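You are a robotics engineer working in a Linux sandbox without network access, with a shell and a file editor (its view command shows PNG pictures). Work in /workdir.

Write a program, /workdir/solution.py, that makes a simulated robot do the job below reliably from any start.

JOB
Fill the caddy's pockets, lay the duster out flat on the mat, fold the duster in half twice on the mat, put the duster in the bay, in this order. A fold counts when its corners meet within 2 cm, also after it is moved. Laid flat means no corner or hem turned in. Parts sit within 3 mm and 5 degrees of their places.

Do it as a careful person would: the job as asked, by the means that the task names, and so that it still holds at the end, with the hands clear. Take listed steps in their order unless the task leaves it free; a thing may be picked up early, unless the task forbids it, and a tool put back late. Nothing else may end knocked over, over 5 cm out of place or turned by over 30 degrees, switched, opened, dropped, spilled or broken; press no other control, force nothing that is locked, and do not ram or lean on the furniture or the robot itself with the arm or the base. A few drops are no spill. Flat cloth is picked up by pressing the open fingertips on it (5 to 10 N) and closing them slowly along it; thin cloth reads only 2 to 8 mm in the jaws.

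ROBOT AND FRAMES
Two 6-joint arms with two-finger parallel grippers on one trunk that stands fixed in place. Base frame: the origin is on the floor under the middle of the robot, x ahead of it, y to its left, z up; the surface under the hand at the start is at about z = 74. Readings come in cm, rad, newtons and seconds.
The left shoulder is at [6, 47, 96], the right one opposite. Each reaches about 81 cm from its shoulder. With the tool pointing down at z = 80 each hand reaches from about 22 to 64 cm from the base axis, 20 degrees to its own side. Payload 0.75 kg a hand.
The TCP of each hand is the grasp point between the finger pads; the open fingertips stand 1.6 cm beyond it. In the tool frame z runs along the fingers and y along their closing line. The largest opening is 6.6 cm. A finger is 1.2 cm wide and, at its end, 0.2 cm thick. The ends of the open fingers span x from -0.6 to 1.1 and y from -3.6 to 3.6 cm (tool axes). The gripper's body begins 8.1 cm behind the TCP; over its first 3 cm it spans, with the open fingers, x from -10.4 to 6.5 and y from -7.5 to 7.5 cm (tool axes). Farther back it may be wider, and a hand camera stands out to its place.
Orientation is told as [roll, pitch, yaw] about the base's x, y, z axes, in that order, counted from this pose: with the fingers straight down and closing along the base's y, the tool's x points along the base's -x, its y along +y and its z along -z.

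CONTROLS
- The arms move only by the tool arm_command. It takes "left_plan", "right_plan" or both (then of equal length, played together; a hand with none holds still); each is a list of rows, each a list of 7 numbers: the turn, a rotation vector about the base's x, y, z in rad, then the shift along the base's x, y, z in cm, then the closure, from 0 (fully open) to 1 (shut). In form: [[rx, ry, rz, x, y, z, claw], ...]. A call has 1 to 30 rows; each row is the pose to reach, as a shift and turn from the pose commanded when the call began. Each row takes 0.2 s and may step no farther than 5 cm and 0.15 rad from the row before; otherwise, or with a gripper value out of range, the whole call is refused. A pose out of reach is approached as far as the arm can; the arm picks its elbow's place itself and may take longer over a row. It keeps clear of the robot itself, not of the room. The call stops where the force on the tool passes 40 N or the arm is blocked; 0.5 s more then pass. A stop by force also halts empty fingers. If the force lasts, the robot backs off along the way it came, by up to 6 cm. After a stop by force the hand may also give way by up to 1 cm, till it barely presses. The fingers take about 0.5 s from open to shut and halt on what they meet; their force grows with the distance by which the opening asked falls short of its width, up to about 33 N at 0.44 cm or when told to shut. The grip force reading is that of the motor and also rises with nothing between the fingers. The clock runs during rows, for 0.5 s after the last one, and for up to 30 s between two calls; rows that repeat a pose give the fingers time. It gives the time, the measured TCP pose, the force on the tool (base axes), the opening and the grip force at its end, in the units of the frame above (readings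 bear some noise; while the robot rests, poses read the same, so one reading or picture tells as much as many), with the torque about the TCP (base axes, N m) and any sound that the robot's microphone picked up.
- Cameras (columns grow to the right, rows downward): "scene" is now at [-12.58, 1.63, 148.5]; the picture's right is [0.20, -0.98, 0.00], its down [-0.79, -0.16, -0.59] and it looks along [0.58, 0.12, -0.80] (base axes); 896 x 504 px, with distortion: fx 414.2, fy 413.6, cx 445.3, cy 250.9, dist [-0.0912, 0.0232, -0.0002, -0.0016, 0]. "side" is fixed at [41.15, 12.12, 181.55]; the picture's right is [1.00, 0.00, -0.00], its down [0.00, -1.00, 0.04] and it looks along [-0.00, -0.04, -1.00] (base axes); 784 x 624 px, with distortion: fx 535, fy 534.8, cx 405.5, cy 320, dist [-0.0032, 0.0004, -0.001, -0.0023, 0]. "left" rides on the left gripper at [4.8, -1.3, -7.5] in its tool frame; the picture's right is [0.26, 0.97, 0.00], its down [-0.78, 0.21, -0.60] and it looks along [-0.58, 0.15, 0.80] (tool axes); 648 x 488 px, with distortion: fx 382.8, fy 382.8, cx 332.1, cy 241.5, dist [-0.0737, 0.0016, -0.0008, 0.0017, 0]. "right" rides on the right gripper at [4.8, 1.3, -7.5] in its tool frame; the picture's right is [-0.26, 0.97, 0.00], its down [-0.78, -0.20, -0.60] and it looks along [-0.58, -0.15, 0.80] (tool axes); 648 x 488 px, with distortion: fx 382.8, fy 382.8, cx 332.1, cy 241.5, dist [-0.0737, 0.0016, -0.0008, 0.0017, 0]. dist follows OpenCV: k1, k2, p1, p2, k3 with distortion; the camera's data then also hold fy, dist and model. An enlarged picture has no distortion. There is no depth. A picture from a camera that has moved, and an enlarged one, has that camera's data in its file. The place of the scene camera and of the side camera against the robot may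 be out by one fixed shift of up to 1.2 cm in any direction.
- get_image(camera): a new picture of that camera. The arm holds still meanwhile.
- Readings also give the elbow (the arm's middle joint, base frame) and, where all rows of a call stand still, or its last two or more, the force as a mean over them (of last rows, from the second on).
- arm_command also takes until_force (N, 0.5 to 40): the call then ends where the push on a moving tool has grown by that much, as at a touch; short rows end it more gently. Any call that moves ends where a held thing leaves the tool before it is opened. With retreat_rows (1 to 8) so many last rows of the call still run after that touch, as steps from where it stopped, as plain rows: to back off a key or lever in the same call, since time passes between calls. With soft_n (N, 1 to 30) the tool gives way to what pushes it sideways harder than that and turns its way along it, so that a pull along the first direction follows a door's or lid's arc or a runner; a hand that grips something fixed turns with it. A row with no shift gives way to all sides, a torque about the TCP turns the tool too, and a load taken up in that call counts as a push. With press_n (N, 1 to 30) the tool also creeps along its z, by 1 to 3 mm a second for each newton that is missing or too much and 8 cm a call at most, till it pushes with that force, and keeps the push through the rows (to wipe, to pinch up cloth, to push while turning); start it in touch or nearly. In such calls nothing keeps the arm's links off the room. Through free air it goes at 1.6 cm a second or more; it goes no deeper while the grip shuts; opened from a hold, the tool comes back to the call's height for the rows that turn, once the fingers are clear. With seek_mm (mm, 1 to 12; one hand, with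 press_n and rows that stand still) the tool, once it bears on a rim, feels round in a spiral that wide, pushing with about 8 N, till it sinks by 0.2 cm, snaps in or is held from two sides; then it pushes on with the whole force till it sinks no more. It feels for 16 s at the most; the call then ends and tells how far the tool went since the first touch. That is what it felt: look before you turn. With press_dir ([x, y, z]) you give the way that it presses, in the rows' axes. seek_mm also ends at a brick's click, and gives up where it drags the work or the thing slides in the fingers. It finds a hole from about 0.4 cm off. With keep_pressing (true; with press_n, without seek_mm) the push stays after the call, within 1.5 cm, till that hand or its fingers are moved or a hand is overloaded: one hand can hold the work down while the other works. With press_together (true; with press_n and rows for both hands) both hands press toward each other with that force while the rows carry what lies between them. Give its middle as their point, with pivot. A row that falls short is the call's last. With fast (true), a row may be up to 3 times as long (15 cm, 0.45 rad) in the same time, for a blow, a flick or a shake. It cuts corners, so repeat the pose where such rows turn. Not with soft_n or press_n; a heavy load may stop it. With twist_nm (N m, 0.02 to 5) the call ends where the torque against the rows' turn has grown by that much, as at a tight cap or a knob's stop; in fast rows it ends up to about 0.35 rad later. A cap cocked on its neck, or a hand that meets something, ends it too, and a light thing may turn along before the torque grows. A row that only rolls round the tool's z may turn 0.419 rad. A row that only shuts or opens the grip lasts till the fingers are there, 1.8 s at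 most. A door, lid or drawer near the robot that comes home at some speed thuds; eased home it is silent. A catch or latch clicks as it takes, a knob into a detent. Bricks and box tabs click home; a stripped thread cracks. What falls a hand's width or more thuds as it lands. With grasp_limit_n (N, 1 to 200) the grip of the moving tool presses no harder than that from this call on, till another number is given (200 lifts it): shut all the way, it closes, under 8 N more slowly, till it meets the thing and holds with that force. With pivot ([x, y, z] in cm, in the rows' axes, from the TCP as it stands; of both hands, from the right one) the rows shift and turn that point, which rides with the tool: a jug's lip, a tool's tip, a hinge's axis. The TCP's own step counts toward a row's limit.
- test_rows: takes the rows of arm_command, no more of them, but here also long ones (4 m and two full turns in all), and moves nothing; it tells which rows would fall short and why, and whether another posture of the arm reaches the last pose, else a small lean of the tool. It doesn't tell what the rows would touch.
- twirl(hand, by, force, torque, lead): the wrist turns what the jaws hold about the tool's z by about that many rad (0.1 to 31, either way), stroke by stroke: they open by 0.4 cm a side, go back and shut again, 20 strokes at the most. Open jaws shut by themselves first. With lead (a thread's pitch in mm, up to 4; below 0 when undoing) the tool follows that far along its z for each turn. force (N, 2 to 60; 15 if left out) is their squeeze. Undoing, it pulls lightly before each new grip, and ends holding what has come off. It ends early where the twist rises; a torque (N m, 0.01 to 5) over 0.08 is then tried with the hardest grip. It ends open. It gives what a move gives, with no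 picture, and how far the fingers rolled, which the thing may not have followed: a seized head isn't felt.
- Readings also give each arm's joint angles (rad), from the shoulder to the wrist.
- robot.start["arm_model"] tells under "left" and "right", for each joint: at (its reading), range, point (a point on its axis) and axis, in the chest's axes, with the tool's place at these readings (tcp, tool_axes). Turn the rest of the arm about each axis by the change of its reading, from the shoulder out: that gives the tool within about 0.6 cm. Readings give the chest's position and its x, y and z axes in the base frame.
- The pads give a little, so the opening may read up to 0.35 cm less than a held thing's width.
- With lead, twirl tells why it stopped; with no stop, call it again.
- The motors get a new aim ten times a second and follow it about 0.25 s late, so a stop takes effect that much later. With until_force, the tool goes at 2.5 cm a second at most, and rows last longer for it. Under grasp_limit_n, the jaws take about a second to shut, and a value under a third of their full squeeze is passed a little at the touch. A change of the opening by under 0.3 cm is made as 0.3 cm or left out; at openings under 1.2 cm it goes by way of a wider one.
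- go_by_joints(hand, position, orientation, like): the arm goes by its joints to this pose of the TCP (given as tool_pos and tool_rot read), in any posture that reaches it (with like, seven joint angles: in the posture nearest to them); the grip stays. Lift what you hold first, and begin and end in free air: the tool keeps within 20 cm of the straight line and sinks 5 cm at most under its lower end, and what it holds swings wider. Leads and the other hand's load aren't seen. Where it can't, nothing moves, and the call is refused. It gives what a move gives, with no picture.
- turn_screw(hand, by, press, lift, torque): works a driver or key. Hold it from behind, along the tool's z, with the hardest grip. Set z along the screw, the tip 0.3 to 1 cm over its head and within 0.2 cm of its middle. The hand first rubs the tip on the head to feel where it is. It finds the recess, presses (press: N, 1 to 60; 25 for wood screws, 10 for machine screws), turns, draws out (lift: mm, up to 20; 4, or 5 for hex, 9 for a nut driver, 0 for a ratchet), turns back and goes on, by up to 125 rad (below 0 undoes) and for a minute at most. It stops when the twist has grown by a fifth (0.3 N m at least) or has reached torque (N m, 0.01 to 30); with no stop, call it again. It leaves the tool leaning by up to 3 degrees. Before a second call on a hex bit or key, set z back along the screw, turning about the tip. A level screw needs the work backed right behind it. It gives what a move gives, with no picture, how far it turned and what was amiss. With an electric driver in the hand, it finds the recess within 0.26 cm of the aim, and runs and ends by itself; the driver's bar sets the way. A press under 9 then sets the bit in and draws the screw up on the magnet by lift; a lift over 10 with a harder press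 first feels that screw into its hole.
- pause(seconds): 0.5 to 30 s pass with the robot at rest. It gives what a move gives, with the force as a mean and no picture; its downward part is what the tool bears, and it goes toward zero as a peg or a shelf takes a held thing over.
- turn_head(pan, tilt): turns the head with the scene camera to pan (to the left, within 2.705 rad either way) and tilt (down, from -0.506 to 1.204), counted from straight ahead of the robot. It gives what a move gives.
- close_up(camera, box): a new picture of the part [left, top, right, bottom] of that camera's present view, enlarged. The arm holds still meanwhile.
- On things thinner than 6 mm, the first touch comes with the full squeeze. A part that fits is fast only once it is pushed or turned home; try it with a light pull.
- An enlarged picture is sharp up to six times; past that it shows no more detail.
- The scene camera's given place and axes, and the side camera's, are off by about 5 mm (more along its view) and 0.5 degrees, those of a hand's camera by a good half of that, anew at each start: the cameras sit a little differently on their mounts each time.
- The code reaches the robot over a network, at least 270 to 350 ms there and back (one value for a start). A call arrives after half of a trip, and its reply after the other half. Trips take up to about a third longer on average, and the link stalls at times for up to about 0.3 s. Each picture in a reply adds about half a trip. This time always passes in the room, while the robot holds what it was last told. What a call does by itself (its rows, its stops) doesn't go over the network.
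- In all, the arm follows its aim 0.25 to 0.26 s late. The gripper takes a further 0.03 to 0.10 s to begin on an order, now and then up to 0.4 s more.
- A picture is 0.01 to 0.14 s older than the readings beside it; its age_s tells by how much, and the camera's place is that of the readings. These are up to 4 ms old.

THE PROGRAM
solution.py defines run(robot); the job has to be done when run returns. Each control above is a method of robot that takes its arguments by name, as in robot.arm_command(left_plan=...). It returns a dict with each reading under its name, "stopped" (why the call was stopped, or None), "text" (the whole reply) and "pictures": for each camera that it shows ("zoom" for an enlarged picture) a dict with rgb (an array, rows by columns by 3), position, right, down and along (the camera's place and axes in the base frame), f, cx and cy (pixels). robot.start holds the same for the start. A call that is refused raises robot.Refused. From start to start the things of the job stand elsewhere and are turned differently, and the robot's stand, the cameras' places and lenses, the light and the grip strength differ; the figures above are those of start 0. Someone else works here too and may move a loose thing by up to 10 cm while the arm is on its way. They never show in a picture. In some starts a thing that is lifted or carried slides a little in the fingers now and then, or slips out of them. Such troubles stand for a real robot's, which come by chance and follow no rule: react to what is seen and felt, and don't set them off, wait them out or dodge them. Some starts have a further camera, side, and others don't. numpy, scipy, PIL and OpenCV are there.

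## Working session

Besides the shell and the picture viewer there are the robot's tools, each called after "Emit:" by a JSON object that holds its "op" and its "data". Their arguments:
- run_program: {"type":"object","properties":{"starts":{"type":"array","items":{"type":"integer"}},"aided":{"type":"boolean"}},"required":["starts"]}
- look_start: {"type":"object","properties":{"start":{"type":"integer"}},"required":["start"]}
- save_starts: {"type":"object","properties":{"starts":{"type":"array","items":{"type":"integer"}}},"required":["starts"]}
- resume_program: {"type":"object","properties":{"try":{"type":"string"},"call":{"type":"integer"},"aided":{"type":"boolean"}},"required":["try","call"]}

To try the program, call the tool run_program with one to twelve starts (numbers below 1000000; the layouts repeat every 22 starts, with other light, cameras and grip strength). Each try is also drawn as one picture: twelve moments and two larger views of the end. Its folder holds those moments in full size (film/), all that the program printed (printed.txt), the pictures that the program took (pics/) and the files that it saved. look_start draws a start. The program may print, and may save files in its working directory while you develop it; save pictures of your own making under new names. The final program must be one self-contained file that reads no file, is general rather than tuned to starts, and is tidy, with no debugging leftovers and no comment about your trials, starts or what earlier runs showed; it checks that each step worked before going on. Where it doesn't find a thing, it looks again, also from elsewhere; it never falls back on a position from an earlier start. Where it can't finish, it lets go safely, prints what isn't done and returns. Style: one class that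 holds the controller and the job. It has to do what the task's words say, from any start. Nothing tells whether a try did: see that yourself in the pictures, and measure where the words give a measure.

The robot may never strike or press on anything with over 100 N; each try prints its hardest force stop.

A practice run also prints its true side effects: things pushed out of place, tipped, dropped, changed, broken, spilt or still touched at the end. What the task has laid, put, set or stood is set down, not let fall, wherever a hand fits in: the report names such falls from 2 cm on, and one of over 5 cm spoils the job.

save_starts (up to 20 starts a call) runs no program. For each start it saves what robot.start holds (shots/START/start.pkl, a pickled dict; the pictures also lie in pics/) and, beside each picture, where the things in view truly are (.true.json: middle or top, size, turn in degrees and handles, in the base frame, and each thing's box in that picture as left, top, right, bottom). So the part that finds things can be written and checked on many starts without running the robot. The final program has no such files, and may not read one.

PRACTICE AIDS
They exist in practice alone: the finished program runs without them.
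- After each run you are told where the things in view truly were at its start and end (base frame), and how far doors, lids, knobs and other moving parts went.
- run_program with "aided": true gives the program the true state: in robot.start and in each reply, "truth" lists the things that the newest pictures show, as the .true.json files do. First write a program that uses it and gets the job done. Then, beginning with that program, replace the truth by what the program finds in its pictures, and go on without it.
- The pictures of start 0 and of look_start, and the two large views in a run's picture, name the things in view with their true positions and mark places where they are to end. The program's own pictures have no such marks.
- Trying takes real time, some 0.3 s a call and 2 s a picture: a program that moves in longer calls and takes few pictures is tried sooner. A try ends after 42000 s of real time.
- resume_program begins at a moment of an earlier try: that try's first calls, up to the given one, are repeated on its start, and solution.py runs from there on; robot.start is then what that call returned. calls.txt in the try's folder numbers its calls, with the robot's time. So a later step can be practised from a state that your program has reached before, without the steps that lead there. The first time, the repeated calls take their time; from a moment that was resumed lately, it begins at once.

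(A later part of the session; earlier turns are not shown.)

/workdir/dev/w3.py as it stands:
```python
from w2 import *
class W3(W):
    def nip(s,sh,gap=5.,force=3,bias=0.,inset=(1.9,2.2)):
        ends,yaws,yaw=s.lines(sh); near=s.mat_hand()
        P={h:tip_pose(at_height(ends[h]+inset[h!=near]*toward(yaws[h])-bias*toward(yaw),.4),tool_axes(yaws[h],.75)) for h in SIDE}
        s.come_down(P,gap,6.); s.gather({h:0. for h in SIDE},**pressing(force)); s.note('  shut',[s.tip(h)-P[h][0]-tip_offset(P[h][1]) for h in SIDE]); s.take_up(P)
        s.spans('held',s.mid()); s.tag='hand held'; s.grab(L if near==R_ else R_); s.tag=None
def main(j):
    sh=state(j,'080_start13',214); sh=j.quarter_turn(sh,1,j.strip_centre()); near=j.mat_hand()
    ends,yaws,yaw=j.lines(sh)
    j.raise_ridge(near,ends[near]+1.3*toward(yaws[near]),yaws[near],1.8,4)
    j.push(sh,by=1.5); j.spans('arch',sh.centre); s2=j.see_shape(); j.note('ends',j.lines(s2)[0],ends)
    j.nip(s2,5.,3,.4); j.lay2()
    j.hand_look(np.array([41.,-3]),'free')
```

View /workdir/v/s.png

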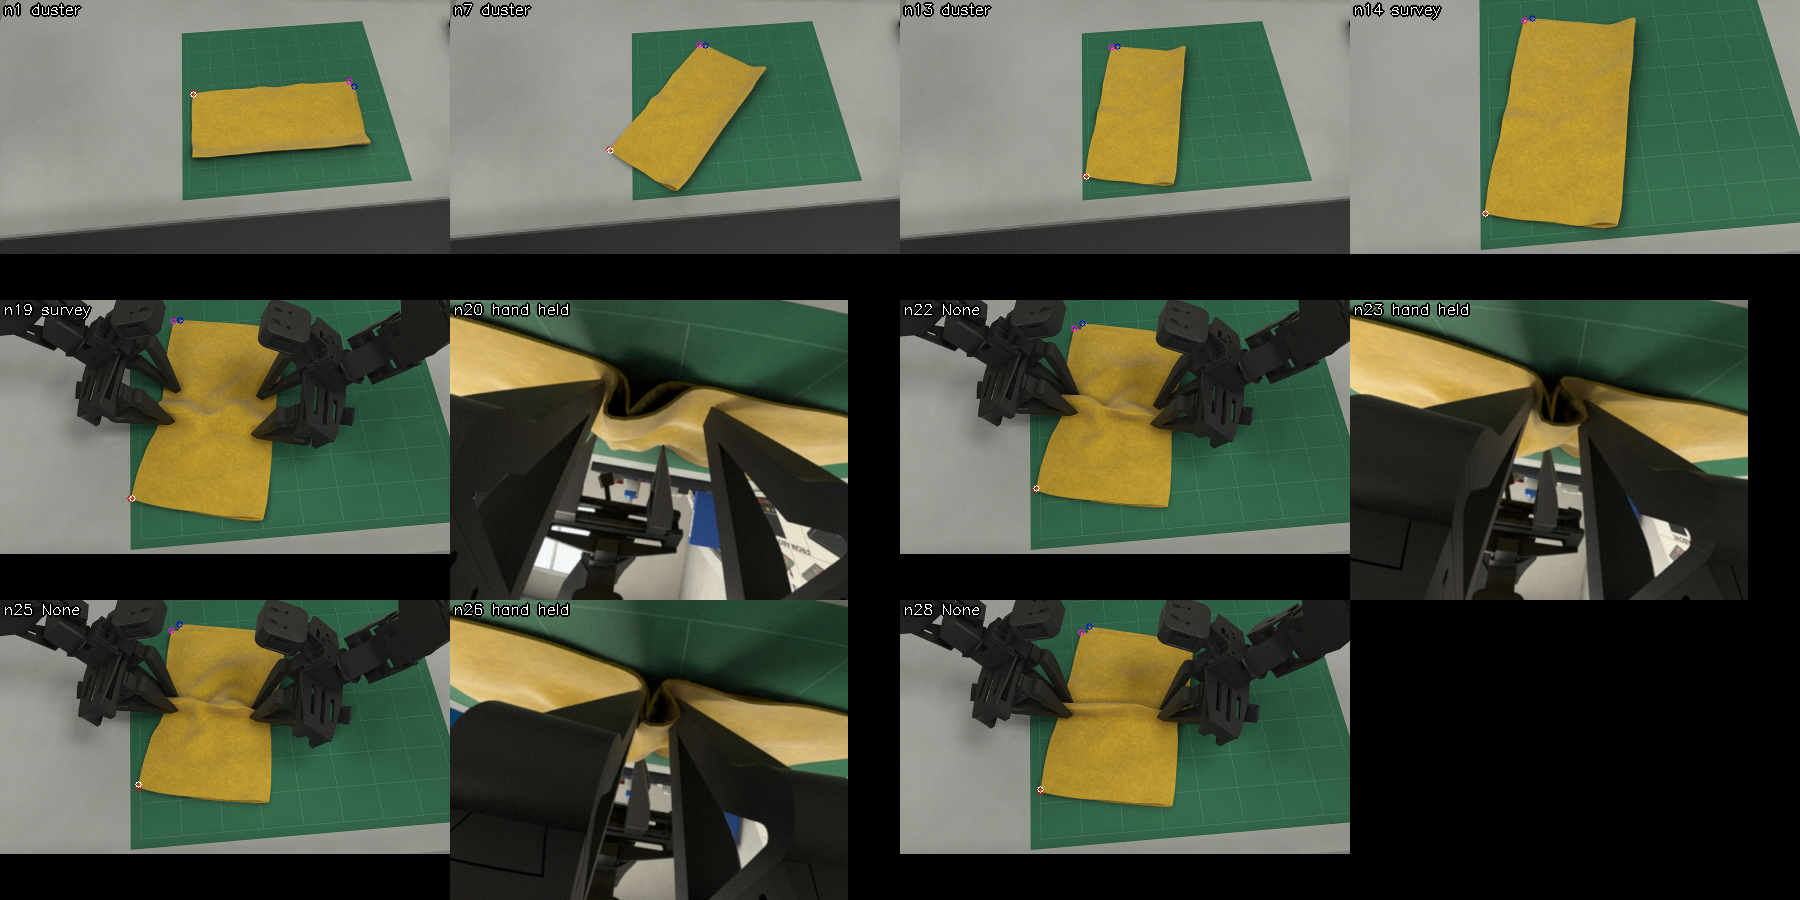

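```bash
cd /workdir; wc -l src/*.py; cat src/f_duster.py
```

```text
   397 src/a_geom.py
   190 src/b_cloth.py
   322 src/c_parts.py
   202 src/d_ctrl.py
   295 src/e_caddy.py
   610 src/f_duster.py
  2016 total

    # ------------------------------------------------------------ handling cloth

    first_force, hem_along, ridge_bias, fold_bias = 4, 3.3, 0.4, {LEFT: 0.17, RIGHT: 0.17}
    lay_path = ((14, 11.5, 0), (8, 9.5, 0), (1.5, 4.5, 0), (0, 3.2, 0), (0, 1.0, 0))

    def tip(self, hand):
        place, axes = self.pose(hand)
        return place + tip_offset(axes)

    def is_clear(self, place, axes, gap):
        """Whether the gripper keeps off the table, the robot's deck and the back of the bench."""
        points = body(place, axes, gap)
        x, height = points[:, 0], points[:, 2] - TABLE
        base = min(norm(points[:, :2] - arm.shoulder[:2]).min() for arm in self.arms.values())
        return not (np.any(height[16:] < 0.7) or np.any((x < 18.3) & (height < 9.5)) or base < 11.8
                    or np.any((x > self.mat.centre[0] + 22 + 0.3 * height) & (height < 28)))

    def stance(self, hand, spot, yaw, lean=0.0, gap=4.5, roll=0.0):
        """A pose with the fingertips at the spot, leaning as near to the given angle as can be."""
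        blocks = [block for block in self.blocks() if block[2] > FLOOR]
        for tried in sorted(np.arange(-0.5, 0.78, 0.06), key=lambda angle: abs(angle - lean)):
            pose = tip_pose(spot, tool_axes(yaw, tried, roll))
            if reaches(self.arms[hand], *pose) and self.is_clear(*pose, gap) and clearance(body(*pose, gap), blocks) > 0.8:
                return pose
        return None

    def reaching(self, hand, spot, height, axes, ahead=(1.0, 0.0)):
        """A pose with the fingertips at the spot. As far as need be, they tip ahead or away from the shoulder."""
        spot = at_height(spot, height)
        out = unit((spot - self.arms[hand].shoulder)[:2])
        twist = wrap(heading(out) - heading(-across(axes[:2, 1])))
        for short, (tip, tilt, share) in product(np.arange(0, 30, 1.5), WAYS_TO_REACH):
            tipped = turn(level(-tilt * across(out))) @ turn(level(-tip * across(ahead))) @ about_z(share * twist) @ axes
            pose = tip_pose(spot - level(short * out), tipped)
            if reaches(self.arms[hand], *pose) and self.is_clear(*pose, 0.0):
                return pose
        return self.goal(hand)

    def carry(self, paths, speed=14.0, **options):
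        """Lead the fingertips through waypoints (spot, height, axes)."""
        return self.travel({hand: [self.reaching(hand, *point) for point in path] for hand, path in paths.items()},
                           speed=speed, **options)

    def lay_down(self, paths, speed=14.0):
        """Carry the fingertips down through waypoints, making up on the way for how high they really are."""
        for points in zip(*paths.values()):
            poses = {hand: self.reaching(hand, *point) for hand, point in zip(paths, points)}
            self.travel({hand: [(place + (self.goal(hand)[0] - self.pose(hand)[0]) * UP, axes)]
                         for hand, (place, axes) in poses.items()}, speed=speed)

    def correct(self, poses, deeper=0.0):
        """Add what the tools lack of these poses to their command."""
        paths = {}
        for hand, (place, axes) in poses.items():
            now, goal = self.pose(hand), self.goal(hand)
            paths[hand] = [(goal[0] + place - now[0] - deeper * UP, axes @ now[1].T @ goal[1])]
        self.travel(paths, speed=6, rest=1)

    def come_down(self, poses, gap, clear=8.0):
        """Bring open fingers over these poses, and gently down into them."""
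        paths = {}
        for hand, (place, axes) in poses.items():
            start = self.goal(hand)[0]
            paths[hand] = [(np.r_[start[:2], max(start[2], place[2] + clear)],), (place + clear * UP, axes, gap),
                           (place + 1.5 * UP,)]
        self.travel(paths, rest=1)
        self.correct(poses, -0.6)
        self.correct(poses)

    def gather(self, slides, stride=0.65, lead=0, **options):
        """Shut the fingers slowly along the cloth, while each hand slides as given, so many rows ahead of them."""
        paths = {}
        for hand, slide in slides.items():
            place, gap = self.goal(hand)[0], self.gap[hand]
            steps = [gap] * (4 if options else 1) + list(np.arange(gap - stride, 1.58, -stride)) + [1.3, 0.55, 0.0]
            paths[hand] = [(place + slide * (1 - later / gap), None, step)
                           for step, later in zip(steps, steps[lead:] + [0.0] * lead)]
        if not self.travel(paths, **options):
            self.travel({hand: [(None, None, 0.0)] for hand in slides}, rest=2)

    def holds_cloth(self, hand):
        return self.opening(hand) > 0.08

    def holds_four_plies(self, hand):
        return 0.28 < self.opening(hand) < 0.66

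    def take_up(self, hands):
        """Raise a pinch a little, and grip anew where the fingers have jammed short of full force."""
        low = {hand: self.pose(hand)[0] for hand in hands}
        self.travel({hand: [(self.goal(hand)[0] + 2.8 * UP,)] for hand in hands}, speed=8, rest=1)
        for hand in hands:
            self.aim[hand][0][2] = self.reading(hand)[0][2] + 0.7
        for _ in range(3):
            weak = [hand for hand in hands if self.holds_cloth(hand) and self.state[hand + "_grasp_force"] < 12]
            if not weak:
                break
            self.travel({hand: [(low[hand] + 0.3 * UP,), (), (None, None, 1.3), (None, None, 0.0), self.goal(hand)]
                         for hand in weak}, rest=1)

    def pinch(self, poses, gap=4.5, inward=None):
        """Press the open fingertips on the cloth and pinch it up. True if every hand has it.

        Of two hands, each keeps its inner finger still, so that they don't pull against one another.
        A hand that comes up empty tries again, harder, and a little nearer to the inward point.
        """
        middle, empty = np.mean([place for place, _ in poses.values()], 0), dict(poses)
        for force in (self.first_force, 7, 9):
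            self.come_down(empty, gap)
            self.gather({hand: level(axes[:, 1]) * (axes[:, 1] @ unit(level(middle - place))) * (gap / 2 - 0.1)
                         for hand, (place, axes) in empty.items()}, **pressing(force))
            self.take_up(empty)
            empty = {hand: (place if inward is None else place + level(unit(inward - place[:2])), axes)
                     for hand, (place, axes) in empty.items() if not self.holds_cloth(hand)}
            if not empty:
                break
        return all(map(self.holds_cloth, poses))

    def straddle(self, poses, gap=5.0, clear=6.0):
        """Shut the fingers on what stands up between them, without pressing on the cloth below."""
        self.come_down(poses, gap, clear)
        self.gather({hand: 0.0 for hand in poses})
        self.take_up(poses)

    def lift_off(self, *hands):
        """Take hands that have been pressing straight up from where they have got to."""
        for hand in hands:
            self.aim[hand] = self.reading(hand)
        self.park(*hands)

    def draw_along(self, hand, spot, shift, floor=0.0):
        """Press the shut fingers on the cloth and draw it along as it lies. False if that is out of reach."""
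        shoulder = self.arms[hand].shoulder[:2]
        farthest = max((spot, spot + shift), key=lambda point: norm(point - shoulder))
        pose = self.stance(hand, at_height(farthest, floor + 0.4), heading(farthest - shoulder), gap=0.0)
        if pose is None:
            return False
        self.come_down({hand: (pose[0] + level(spot - farthest), pose[1])}, 0.0, 5.0)
        self.travel({hand: [(), (), (), (self.goal(hand)[0] + level(shift + 0.4 * unit(shift)),)]},
                    speed=7, rest=1, **pressing(3))
        self.lift_off(hand)
        return True

    def swivel(self, start, end, angle):
        """Press the open fingers on folded cloth and turn it as it lies, while they go from start to end."""
        hand = min(SIDE, key=lambda hand: norm(np.array([start, end]) - self.arms[hand].shoulder[:2]).max())
        out = start - self.arms[hand].shoulder[:2]
        nearer = np.clip(norm(out) - 55.8, 0, 3) * unit(out)
        start, end = start - nearer, end - about_z(angle)[:2, :2] @ nearer
        self.come_down({hand: tip_pose(at_height(start, 0.4), tool_axes(heading(out) - angle / 2))}, WIDE_GAP, 5.0)
        place, axes = self.goal(hand)
        path = [(place + level(part * (end - start)), about_z(part * angle) @ axes) for part in np.linspace(0.25, 1, 4)]
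        self.travel({hand: [(), (), (), *path]}, speed=5, rest=1, **pressing(3))
        self.lift_off(hand)

    def quarter_turn(self, shape, way, centre):
        """Turn folded cloth by a quarter, to the left if the way is 1, and bring it to this centre. Its new shape."""
        angle = way * np.pi / 2 - shape.yaw
        for _ in range(5):
            step, yaw = np.clip(1.12 * angle, -1, 1), shape.yaw
            self.swivel(shape.centre, centre, step)
            shape = self.see_shape()
            if shape is None:
                break
            angle -= 0.7 * step + wrap(shape.yaw - yaw - 0.7 * step, np.pi / 2)
            if abs(angle) < 0.2 and norm(shape.centre - centre) < 2.2:
                return shape
        return None

    def smooth_out(self, sweeps, further=0.0):
        """Set pinches down and open the fingers along the cloth, so that it lies flat again."""
        self.correct({hand: (self.pose(hand)[0] + (TABLE + 0.15 - self.tip(hand)[2]) * UP, self.pose(hand)[1])
                      for hand in sweeps}, 0.3)
        self.travel({hand: [(self.goal(hand)[0] + level(sweep), None, 4.5)] for hand, sweep in sweeps.items()}, rows=4, rest=1)
        if further:
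            self.travel({hand: [(self.goal(hand)[0] + [0, further * SIDE[hand], 0],)] for hand in sweeps}, speed=6, rest=1)
        self.park(*sweeps)

    def put_back(self, *hands):
        self.smooth_out({hand: np.zeros(2) for hand in hands})

    def let_go(self, hands, sweep):
        """Open the fingers and draw them out of a crease, tipping it over."""
        paths = {}
        for hand in hands:
            place = self.goal(hand)[0]
            paths[hand] = [(None, None, 2.0), (place + 1.3 * UP,), (place + np.r_[sweep, 1.8], None, 3.0),
                           (place + np.r_[1.2 * sweep, 7],)]
        self.travel(paths, speed=8)
        self.park(*hands)

    # ------------------------------------------------------------ opening the duster

    def see_duster(self):
        """The duster's outline and shape from an enlarged picture, looking round for it if need be."""
        bench, region = square(self.mat.centre, [25, 62]), square(self.work_centre(False), [25, 30])
        for _ in range(3):
            duster = find_duster(self.scene(at_height(region, 0.0)), bench)
            if duster and duster.whole:
                break
            duster = find_duster(self.scene(), bench)
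            if duster:
                region = square(duster.centre, 27)
        return duster

    def work_centre(self, on_mat=True):
        """The place for the open duster that both arms reach best: wholly on the mat, or anywhere near it."""
        room = np.full(2, MAT_HALF - CLOTH / 2 - 1.5) if on_mat else np.array([5.5, 14.0])
        return np.clip([43.5, 0.0], self.mat.centre - room, self.mat.centre + room)

    def pinch_near(self, hand, duster, tip, yaw, lean=0.0, within=1.5, room=0.95):
        """The best pinch at a tip of the outline, with both fingertips this far on the cloth, and its cost."""
        offsets = np.mgrid[-7:7.1:0.35, -7:7.1:0.35].reshape(2, -1).T
        middles = tip.spot + offsets[depth_in(duster.outline, tip.spot + offsets) > room + 0.3]
        parallax = np.clip(4 * tip.rough - 0.6, 0, 1.5) * unit(tip.spot - duster.view.place[:2])
        options = []
        for change in np.linspace(-within, within, 13):
            ends = square([0, 0], [0.6, 2.1], yaw + change)
            depth = depth_in(duster.outline, middles + np.vstack([ends, ends + parallax])[:, None]).min(0)
            costs = norm(middles - tip.spot) + 6 * np.maximum(room - depth, 0)
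            if len(costs):
                options.append((costs.min() + 3 * abs(change) / (1 + within), middles[costs.argmin()], yaw + change))
        for cost, middle, facing in sorted(options, key=lambda option: option[0]):
            pose = self.stance(hand, at_height(middle, 0.3), facing, lean)
            if pose:
                return Bag(pose=pose, cost=cost)
        return None

    def pinch_pair(self, duster, tips, **options):
        """Pinches for both hands at two tips, or None. They close along their line if there is room for it."""
        line = np.pi / 2 + wrap(heading(tips[LEFT].spot - tips[RIGHT].spot) - np.pi / 2)
        if abs(line - np.pi / 2) > 1.9:
            return None
        for facing, lean in ((False, 0.0), (True, 0.3), (True, 0.7)):
            grips = {hand: self.pinch_near(hand, duster, tips[hand], line - np.pi * ((hand == LEFT) if facing else 0.5),
                                           lean, **options) for hand in SIDE}
            if all(grips.values()):
                left, right = (grip.pose for grip in grips.values())
                if cdist(body(*left, 4.5), body(*right, 4.5)).min() > 3 and (facing or norm(left[0] - right[0]) > 21):
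                    return Bag(poses={LEFT: left, RIGHT: right}, facing=facing, costs=[grip.cost for grip in grips.values()])
        return None

    def hem_pinches(self, duster, shape):
        """Pinches on the near hem of a duster that is mostly open, just in from its corners, or None."""
        if duster.area < 0.76 * CLOTH ** 2 or shape.skew > 0.35 or shape.sides[1] < CLOTH - 3:
            return None
        tips = {}
        for hand, corner in ((LEFT, 1), (RIGHT, 2)):
            along = unit(shape.corners[3 - corner] - shape.corners[corner])
            axes = np.array([along, SIDE[hand] * across(along)])
            near = duster.outline[norm(duster.outline - shape.corners[corner]) < shape.blunt[corner] + 3]
            tips[hand] = Bag(spot=((near @ axes.T).min(0) + [self.hem_along, 1.1]) @ axes, rough=0.0)
        return self.pinch_pair(duster, tips, within=0.4, room=0.3)

    def best_pair(self, duster, tips, whim):
        """The best two-handed pass that the arms can make, or None. With some whim it isn't always the same."""
        pairs = [(pair_merit(duster, a, b) + whim * self.dice.random(), a, b)
                 for a, b in permutations(tips, 2) if norm(a.spot - b.spot) > 14]
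        best = None
        for merit, a, b in sorted(pairs, key=lambda pair: -pair[0])[:24]:
            hold = self.pinch_pair(duster, {LEFT: a, RIGHT: b}) if best is None or merit > best.merit else None
            if hold:
                hold.merit = merit - 0.02 * sum(max(cost - 3.5, 0) for cost in hold.costs)
< truncated lines 272-334 >
...  """Hang the duster from one pinch, so that it untwists, and trail it across the bench."""
        if not self.pinch({hand: pose}, inward=duster.centre):
            self.park(hand)
            return
        start, end = self.work_centre(False) + {LEFT: [[1, -16], [-6, 22]], RIGHT: [[11, 14], [-10, -12]]}[hand]
        axes = tool_axes(heading(start - self.arms[hand].shoulder[:2]))
        self.carry({hand: [(self.tip(hand), 15.0, pose[1]), ((self.tip(hand)[:2] + start) / 2, 36.0, axes),
                           (start, 36.0, axes)]}, speed=16)
        self.lay_down({hand: [(start + part * (end - start), height, axes)
                              for part, height in ((0.5, 19.0), (0.9, 4.5), (1.0, 1.5))]})
        self.smooth_out({hand: 1.5 * unit(end - start)})
        self.laid = [end, end]

    def bend_back(self, shape, corner):
        """Grip a corner that stands up by its faces and bend it the other way, so that it stays flat."""
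        inward, options = bisector(shape, corner), []
        spot = shape.corners[corner] + 1.9 * inward
        for hand, side in product(SIDE, (1, -1)):
            yaw, shoulder = heading(side * across(inward)), self.arms[hand].shoulder[:2]
            pose, twist = self.stance(hand, at_height(spot, 0.45), yaw, gap=5.0), abs(wrap(yaw - heading(spot - shoulder)))
            if pose and twist < 2.2:
                options.append((twist + 3 * abs(pose[1][2, 0]) + 0.05 * norm(spot + 12 * inward - shoulder), hand, pose))
        if not options:
            return False
        _, hand, pose = min(options, key=itemgetter(0))
        self.straddle({hand: pose})
        if not self.holds_cloth(hand):
            self.park(hand)
            return True
        for stroke in (((2, 6), (8, 6), (12, 2), (13, 0.7)), ((9, 5), (3, 4.5), (-0.5, 2), (-0.5, 0.8))):
            points = [(spot + reach * inward, height, pose[1]) for reach, height in stroke]
            self.carry({hand: points[:-1]}, speed=12)
            self.lay_down({hand: points[-1:]}, 6)
        self.let_go([hand], -1.5 * inward)
        return True

    def open_further(self, duster, passes):
        """One pass toward a flat duster, chosen by how it lies and by the passes before it. Its kind.

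        A corner or hem that is tucked under stays so until the duster has been turned over.
        """
        shape, kinds = duster.shape, [kind for kind, _ in passes]
        corner = standing_corner(duster, shape)
        if corner is not None and "bend" not in kinds[-1:] and self.bend_back(shape, corner):
            return "bend"
        circling = len(kinds) >= 9 and "rough" not in kinds[-9:]
        hold = None if circling or self.laid is None else self.hem_pinches(duster, shape)
        if hold:
            trailing = cdist(shape.corners, np.linspace(*self.laid, 20)).min(1) > 15
            tucked = np.any(shape.blunt[trailing] > 1.15) and kinds[-1:] != ["turn"]
            turning = tucked or [kind for kind in kinds if kind != "bend"][-2:] == ["hem", "hem"]
            self.spread(duster, hold, 1 if turning else -1, not turning)
            return "turn" if turning else "hem"
        areas = [area for _, area in passes[-3:]]
        stuck = len(areas) == 3 and duster.area < min(areas[0] + 20, 0.7 * CLOTH ** 2) and "trail" not in kinds[-3:]
        tips = outline_tips(duster, self.laid)
        hold = None if stuck or self.laid is None else self.best_pair(duster, tips, 0.1 * min(kinds[-3:].count("rough"), 2))
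        if hold:
            self.spread(duster, hold, hold.way, False)
            return "rough"
        single = self.best_single(duster, tips)
        if single:
            self.trail(duster, *single)
        return "trail"

    def draw_onto_mat(self, shape):
        """Draw the flat duster to its place by a spot near its leading hem, chosen so that it ends square."""
        rim = square([0, 0], CLOTH / 2 - 2.3)
        options = []
        for home in np.linspace(rim, np.roll(rim, -1, 0), 6, endpoint=False).reshape(-1, 2):
            arm = about_z(shape.yaw)[:2, :2] @ home
            shift = self.work_centre() + home - shape.centre - arm
            yaw = shape.yaw + across(arm) @ shift / (arm @ arm + 125 + norm(shift) * norm(arm) / 2)
            options.append((10 * abs(yaw) - 3 * unit(arm) @ unit(shift), shape.centre + arm, shift))
        return any(self.draw_along(LEFT if spot[1] + shift[1] / 2 > 0 else RIGHT, spot, shift)
                   for _, spot, shift in sorted(options, key=itemgetter(0))[:6])

    def lay_flat(self):
        """Open the duster pass by pass till it lies flat on the mat. The pinches for its first fold, or None."""
        passes, draws = [], 0
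        while self.has_time():
            duster = self.see_duster()
            if duster is None:
                return None
            if is_flat(duster.shape):
                poses = self.first_fold_pinches(duster.shape)
                if poses:
                    return poses
                draws += 1
                if draws % 4 and self.draw_onto_mat(duster.shape):
                    continue
            passes.append((self.open_further(duster, passes), duster.area))
        return None

    def has_time(self):
        return self.state["t"] < TIME_LIMIT

    # ------------------------------------------------------------ folding

    def is_on_mat(self, shape):
        return bool(np.abs((shape.corners - self.mat.centre) @ about_z(self.mat.yaw)[:2, :2]).max() < MAT_HALF + 0.5)

    def first_fold_pinches(self, shape):
        """Pinches at both ends of the flat duster's middle line, or None if it doesn't lie right."""
        if not self.is_on_mat(shape) or abs(shape.yaw) > 0.35:
            return None
        ends = {LEFT: shape.corners[:2].mean(0), RIGHT: shape.corners[2:].mean(0)}
        line = heading(ends[LEFT] - ends[RIGHT])
        spots = {hand: ends[hand] - 2.2 * SIDE[hand] * toward(line) - self.fold_bias[hand] * across(toward(line)) for hand in SIDE}
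        poses = {hand: self.stance(hand, at_height(spots[hand], 0.3), line - np.pi * (hand == LEFT), 0.3) for hand in SIDE}
        return poses if all(poses.values()) else None

    def lay_folded(self, hold, end, path):
        """Draw the hanging halves toward the robot and down, through (distance from the end, height, roll)."""
        for back, height, roll in path:
            self.lay_down(self.apart(hold, [(end + [back, 0], height)], roll), 10)
        self.let_go(SIDE, np.array([-3.5, 0]))
        self.laid = [end + [0, side * hold.width / 2] for side in (1, -1)]

    def fold_lengthwise(self, poses):
        """Hang the duster from its middle line and lay it down with the crease toward the robot."""
        if not self.pinch(poses):
            self.put_back(*SIDE)
            return
        hold, end = Bag(facing=True), np.array([max(self.mat.centre[0] - 14, 34.0), self.work_centre()[1]])
        self.hang_between(hold, end + [19, 0], 15.5, speed=10, rest=3)
        self.lay_folded(hold, end, self.lay_path)

    def mat_hand(self):
        return LEFT if self.mat.centre[1] > 0 else RIGHT

    def strip_centre(self):
        """The place on the mat for the strip lying along x: as near between the arms as a hand can turn it."""
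        hand, x = self.mat_hand(), max(self.mat.centre[0] - 2.4, 41.0)
        shoulder = self.arms[hand].shoulder
        nearest = abs(shoulder[1]) - np.sqrt(56.5 ** 2 - (x - shoulder[0]) ** 2)
        return np.array([x, SIDE[hand] * max(abs(self.mat.centre[1]) - 9.5, nearest)])

    def grip_across(self, strip):
        """Take the strip, which lies along x, by its middle line. True if both hands have both its layers.

        Only at the crease does a pinch raise both layers by itself. So the hand there begins the ridge,
        and the hand at the open side follows when the ridge has reached it.
        """
        ends = {LEFT: strip.corners[:2].mean(0), RIGHT: strip.corners[2:].mean(0)}
        line, poses = heading(ends[LEFT] - ends[RIGHT]), {}
        for hand in SIDE:
            yaw = line - np.pi * (hand == LEFT)
            spot = ends[hand] + 1.5 * toward(yaw) - self.ridge_bias * across(toward(line))
            poses[hand] = tip_pose(at_height(spot, 0.35), tool_axes(yaw, 0.75))
        self.come_down(poses, WIDE_GAP, 6.0)
        closing = [*np.linspace(WIDE_GAP, 1.9, 8), 1.3, 0.55, 0.0]
        for wait in (4, 0, 0):
            steps = {hand: np.pad(closing, (3, wait) if hand == self.mat_hand() else (3 + wait, 0), "edge") for hand in SIDE}
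            if self.travel({hand: [(None, None, min(step, self.opening(hand))) for step in steps[hand][0 if wait else -6:]]
                            for hand in SIDE}, rest=1, **pressing(9)):
                break
        self.take_up(poses)
        if all(map(self.holds_four_plies, SIDE)):
            return True
        self.correct({hand: (self.pose(hand)[0] + (TABLE + 0.3 - self.tip(hand)[2]) * UP, poses[hand][1]) for hand in SIDE})
        self.travel({hand: [(None, None, step) for step in np.r_[[0] * 3, np.linspace(1.5, WIDE_GAP, 7)]] for hand in SIDE},
                    rest=1, **pressing(6))
        self.lift_off(*SIDE)
        return False

    def fold_across(self):
        """Hang the strip from its middle line and lay it down with the new crease toward the robot."""
        hold, end = Bag(facing=True), np.array([34.0, np.clip(0, self.mat.centre[1] - 8.5, self.mat.centre[1] + 8.5)])
        self.hang_between(hold, end + [19, 0], 14.5, speed=10, rest=3)
        self.lay_folded(hold, end, ((18, 11.0, 0.2), (10.5, 8.9, 0.3), (3.5, 1.5, 0.16), (0, 1.2, 0.08)))

    def see_shape(self):
        duster = self.see_duster()
        return duster and duster.shape

    def fold_strip(self, strip):
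        """Turn the strip so that both hands reach across it, and fold it in half. The shape that it then has."""
        shape = self.quarter_turn(strip, -SIDE[self.mat_hand()], self.strip_centre())
        for _ in range(3):
            if not (shape and has_shape(shape, CLOTH - 1, CLOTH / 2, 3.5)):
                break
            if self.grip_across(shape):
                self.fold_across()
            shape = self.see_shape()
        return shape

    def fold_twice(self):
        """Lay the duster flat and fold it, beginning anew where a fold goes wrong. The packet's shape, or None."""
        for poses in iter(self.lay_flat, None):
            self.fold_lengthwise(poses)
            shape = self.see_shape()
            if shape and is_strip(shape) and self.is_on_mat(shape):
                shape = self.fold_strip(shape)
                if shape and is_packet(shape) and self.is_on_mat(shape):
                    return shape
        return None

    # ------------------------------------------------------------ stowing

    def bay_centre(self):
        return placed(self.caddy, [BAY_MIDDLE, 0, 0])[:2]

    def scoop(self, packet):
        """Grip the packet at its last crease: one finger pins it while the other slides in. True with all layers."""
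        gap, inward = 4.1, across(toward(packet.yaw))
        pose = self.stance(RIGHT, at_height(packet.corners[2:].mean(0) + 0.75 * inward, 0.4), packet.yaw, gap=gap, roll=0.05)
        if pose is None:
            return False
        self.come_down({RIGHT: pose}, gap, 5.0)
        self.gather({RIGHT: level(gap / 2 * inward)}, 0.5, 1, **pressing(3))
        self.take_up([RIGHT])
        if self.opening(RIGHT) < 0.28:
            self.lay_down({RIGHT: [(self.tip(RIGHT), 1.2, pose[1])]}, 6)
            self.let_go([RIGHT], -2.0 * inward)
            return False
        return True

    def lay_in_bay(self, packet):
        """Lead the packet low over the bench, so that its layers keep together, and into the bay."""
        yaw, start = heading(self.caddy[1][:, 0]), self.tip(RIGHT)[:2]
        end, back = self.bay_centre() + about_z(yaw)[:2, :2] @ [0.6, -5.7], across(toward(yaw))
        self.carry({RIGHT: [(start + [0.2 * (end[0] - start[0]), -3], 4.0, tool_axes(packet.yaw, 0.0, 0.3), back),
                            ([end[0], max(start[1] - 14, end[1] + 25)], 6.0, tool_axes(yaw, 0.0, 0.6), back)]}, speed=10)
        self.lay_down({RIGHT: [(end + before * back, height, tool_axes(yaw, 0.0, 0.6), back)
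                               for before, height in ((20, 7.0), (8, 7.0), (2.5, 4.6), (0, 1.7))]}, 9)
        self.let_go([RIGHT], -2.0 * back)

    def see_in_bay(self):
        """The duster in the bay as the hand's camera shows it between the fingers, or None."""
        bay, yaw = self.bay_centre(), heading(self.caddy[1][:, 0])
        self.move(RIGHT, *self.viewpoint(RIGHT, bay, (-13.5, -3, 33)), FULL_GAP, speed=22, rest=3)
        return find_duster(self.glance(RIGHT), square(bay + toward(yaw), BAY_HALF + 2, yaw), FLOOR + 0.4)

    def is_stowed(self):
        """Whether the folded duster lies within the bay. One that touches a wall is drawn to the middle first."""
        for over in (-0.4, 0.0, 0.5):
            duster = self.see_in_bay()
            if not (duster and is_packet(duster.shape)):
                break
            if (np.abs((duster.outline - self.bay_centre()) @ self.caddy[1][:2, :2]) - BAY_HALF).max() < over:
                return True
            self.draw_along(RIGHT, duster.centre, self.bay_centre() - duster.centre, FLOOR)
        return False

    def stow(self, shape):
        """Turn the packet's last crease toward the caddy and put it in the bay. True once it lies there."""
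        shape = self.quarter_turn(shape, 1, np.minimum(self.strip_centre(), [44.0, 6.5]))
        for _ in range(4):
            if not (shape and is_packet(shape)):
                break
            if self.locate_caddy() and self.scoop(shape):
                self.lay_in_bay(shape)
                stowed = self.is_stowed()
                self.park(RIGHT)
                if stowed:
                    return True
            shape = self.see_shape()
        return False

    # ------------------------------------------------------------ the whole job

    def prepare(self):
        """Level the scene camera and calibrate both arms on the mat."""
        self.park(LEFT, RIGHT)
        if not self.find_table():
            return False
        for hand in (RIGHT, LEFT):
            calibrated = self.calibrate(hand)
            self.park(hand)
            if not calibrated:
                return False
        return True

    def work(self):
        """Do the steps in their order, and tell what is left undone."""
        if not self.prepare():
            return ["all of the job: the mat wasn't seen well enough"]
        undone_steps = [] if self.fill_caddy() else ["filling the caddy's pockets"]
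        if self.caddy is None:
            return ["all of the job: the caddy wasn't found"]
        for packet in iter(self.fold_twice, None):
            if self.stow(packet):
                return undone_steps
        return undone_steps + ["laying the duster flat, folding it and putting it in the bay"]
```

```bash
cd /workdir; cat dev/w2.py dev/w4.py dev/w5.py dev/v1.py; cat solution.py
```

```text
from v2 import *
class W(V2):
    def lines(s,sh):
        ends={L:sh.corners[:2].mean(0),R_:sh.corners[2:].mean(0)}; line=heading(ends[L]-ends[R_])
        return ends,{h:line-np.pi*(h==L) for h in SIDE},line-np.pi/2
    def push(s,sh,inset=4.,wide=5.8,by=2.3,force=3):
        near=s.mat_hand(); other=L if near==R_ else R_; ends,yaws,yaw=s.lines(sh); c=ends[other]+inset*toward(yaws[other]); u=toward(yaw)
        sg={near:1,other:-1}
        P={h:s.stance(h,at_height(c+sg[h]*wide*u,.4),yaw,gap=0.,roll=-.72*SIDE[h]) for h in SIDE}
        s.come_down(P,0.,6.); t0={h:s.tip(h)[:2] for h in SIDE}
        s.travel({h:[(),(),(),(s.goal(h)[0]-level(sg[h]*(by+.3)*u),)] for h in SIDE},speed=3,rest=2,**pressing(force))
        s.note('  tips',[t0[h]-c for h in SIDE],[s.tip(h)[:2]-c for h in SIDE])
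        for h in SIDE: s.aim[h]=s.reading(h)
        s.travel({h:[(s.goal(h)[0]+1.5*UP+level(sg[h]*.3*u),),(s.goal(h)[0]+7*UP+level(sg[h]*2*u+SIDE[h]*5*across(u)),)] for h in SIDE},speed=12)
        s.park(*SIDE)
def main(j):
    sh=state(j,'080_start13',214); sh=j.quarter_turn(sh,1,j.strip_centre()); near=j.mat_hand()
    ends,yaws,yaw=j.lines(sh)
    j.raise_ridge(near,ends[near]+1.3*toward(yaws[near]),yaws[near],1.8,4); j.spans('seed',sh.centre)
    j.push(sh); j.spans('arch',sh.centre); s2=j.see_shape(); j.note('ends',j.lines(s2)[0],ends)
    j.take_ridge(s2,1.4,6.); j.lay2()
    j.hand_look(np.array([41.,-3]),'free')
from w3 import *
class W4(W3):
    def sp(s,tag):
        s.scene(box(s.c,17)); C=s.corners()[s.order]; o,i=norm(C[0]-C[3]),norm(C[1]-C[2]); s.note('SPAN',tag,'outer %.2f inner %.2f'%(s.o-o,s.i-i),'F',s.state['right_wrist_force'],'z %.2f'%(s.tip(R_)[2]-74),s.opening(R_)); s.o,s.i=o,i
    def stroke(s,h,a,b,F):
        s.travel({h:[(None,None,g) for g in np.r_[[a]*3,np.linspace(a,b,4)[1:]]]},rest=1,**pressing(F)); s.aim[h][0][2]=s.reading(h)[0][2]
def main(j):
    sh=state(j,'080_start13',214); j.c=sh.centre; j.o=j.i=0; j.sp('start')
    h=R_; c=sh.corners.mean(0); j.raise_ridge(h,c+[-5.8,0],sh.yaw,2.5,4)
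    s2=Bag(corners=sh.corners+[3,0],yaw=sh.yaw); m=j.arch(s2,5.8,4.6); j.park(L); j.sp('arch')
    spot=at_height([c[0]+5,m[1]],.4)
    for lean,Fs in((.75,(8,16)),(0.,(3,8,16))):
        j.come_down({h:tip_pose(spot,tool_axes(sh.yaw,lean))},6.4,5.); g=6.4
        for F in Fs: j.stroke(h,g,g-1.3,F); g-=1.3; j.sp(f'lean {lean} F {F}')
        j.aim[h]=j.reading(h); j.travel({h:[(j.goal(h)[0]+1*UP,),(j.goal(h)[0]+2*UP,None,6.4),(j.goal(h)[0]+6*UP,)]},speed=9); j.sp('off')
from w4 import *
class W5(W4):
    def nip(s,sh,gaps,force,bias=0.,inset=(1.9,2.2),probe=True):
        ends,yaws,yaw=s.lines(sh); near=s.mat_hand()
        P={h:tip_pose(at_height(ends[h]+inset[h!=near]*toward(yaws[h])-bias*toward(yaw),.4),tool_axes(yaws[h],.75)) for h in SIDE}
        s.come_down(P,gaps[0][0],6.); s.sp('down')
        for G in gaps:
            s.travel({h:[(None,None,g) for g in G] for h in SIDE},rest=1,**pressing(force))
            for h in SIDE: s.aim[h][0][2]=s.reading(h)[0][2]
            s.sp(f'to {G[-1]} '+str([s.tip(h)-P[h][0]-tip_offset(P[h][1]) for h in SIDE])+str(s.opening(L)))
        s.take_up(P); s.sp('up'); s.tag='hand held'; s.grab(L if near==R_ else R_); s.tag=None
def main(j):
    sh=state(j,'080_start13',214); sh=j.quarter_turn(sh,1,j.strip_centre()); near=j.mat_hand(); j.c=sh.centre; j.o=j.i=0; j.sp('start')
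    j.push(sh,3.5,4.8,1.2); j.sp('arch'); s2=j.see_shape(); j.note('ends',j.lines(s2)[0],j.lines(sh)[0])
    j.nip(s2,([6.,6,6,6,5.5,5,4.5,4],[4,3.5,3,2.5],[2.5,2,1.6,1.3],[1.3,.55,0,0]),8,.4); j.lay2()
from u1 import *
class V(U):
    def spans(s,tag,c=None):
        C=s.corners()[s.order]; c=C.mean(0)[:2] if c is None else c
        s.pic(tag,c); s.note('   spans outer %.1f inner %.1f'%(norm(C[0]-C[3]),norm(C[1]-C[2])))
    def arch(s,sh,wide=5.4,narrow=3.1,force=3):
        v=across(toward(sh.yaw)); c=sh.corners.mean(0)
        P={h:s.stance(h,at_height(c+SIDE[h]*wide*v,.4),sh.yaw,gap=0.,roll=-.62*SIDE[h]) for h in SIDE}
        s.come_down(P,0.,5.); t0={h:s.tip(h)[:2] for h in SIDE}
        s.travel({h:[(),(),(),(s.goal(h)[0]-level(SIDE[h]*(wide-narrow+.4)*v),)] for h in SIDE},speed=3,rest=2,**pressing(force))
        s.note('  tips',[t0[h]-c for h in SIDE],[s.tip(h)[:2]-c for h in SIDE]); m=(s.tip(L)+s.tip(R_))[:2]/2
        for h in SIDE: s.aim[h]=s.reading(h)
        s.travel({h:[(s.goal(h)[0]+2*UP+level(SIDE[h]*1.0*v),),(s.goal(h)[0]+9*UP+level(SIDE[h]*9*v),)] for h in SIDE},speed=12)
        s.spans('arch',m); return m
    def turn_astride(s,m,yaw,end,angle,gap=WIDE_GAP):
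        h=s.mat_hand(); back=-1.5*toward(yaw)
        s.come_down({h:tip_pose(at_height(m+back,.4),tool_axes(yaw))},gap,6.)
        place,axes=s.goal(h)
        path=[(place+level(p*(end-m)+about_z(p*angle)[:2,:2]@back-back),about_z(p*angle)@axes) for p in np.linspace(0,1,7)[1:]]
        s.travel({h:[(),(),(),*path]},speed=5,rest=1,**pressing(3))
        s.note('  end tip',s.tip(h)); s.aim[h]=s.reading(h); s.park(h)
    def take_ridge(s,sh,z=1.4,gap=5.5):
        ends={L:sh.corners[:2].mean(0),R_:sh.corners[2:].mean(0)}; line=heading(ends[L]-ends[R_]); near=s.mat_hand()
        yaws={h:line-np.pi*(h==L) for h in SIDE}
        s.straddle({h:tip_pose(at_height(ends[h]+(1.9 if h==near else 2.4)*toward(yaws[h]),z),tool_axes(yaws[h],.75)) for h in SIDE},gap,6.)
        s.spans('held',s.mid())
    def lay2(s,H=None,path=((19,-.3,.2),(11,-2.4,.3),(3.5,1.5,.16),(0,1.2,.08))):
        hold,end=Bag(facing=True),np.array([34.,np.clip(0,s.mat.centre[1]-8.5,s.mat.centre[1]+8.5)])
        s.hang_between(hold,end+[20,0],15.5,speed=10,rest=3); H=H or s.tip(R_)[2]-s.corners()[:,2].mean()
        s.lay_folded(hold,end,[(b,z+H*(z<0),r) for b,z,r in path]); s.pending='free'; return s.see_shape()
def state(j,run,n):
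    j.restore(f'/workdir/runs/{run}/s{n}.pkl'); j.n=0; j.log=[]; j.pending=None
    for k in('first_force','hem_along','limit','fold_bias','lay_path','bites'): vars(j).pop(k,None)
    return j.see_shape()
def main(j):
    sh=state(j,'080_start13',214); m=j.arch(sh); j.park(*SIDE)
    j.turn_astride(m,sh.yaw,j.strip_centre(),1.08*(-SIDE[j.mat_hand()]*np.pi/2-sh.yaw)); j.spans('turned',j.strip_centre())
    sh=j.see_shape(); j.take_ridge(sh); j.lay2()
import sys; sys.path.insert(0,'/workdir/dev')
from w9 import *
run=guarded(W9,main)
```

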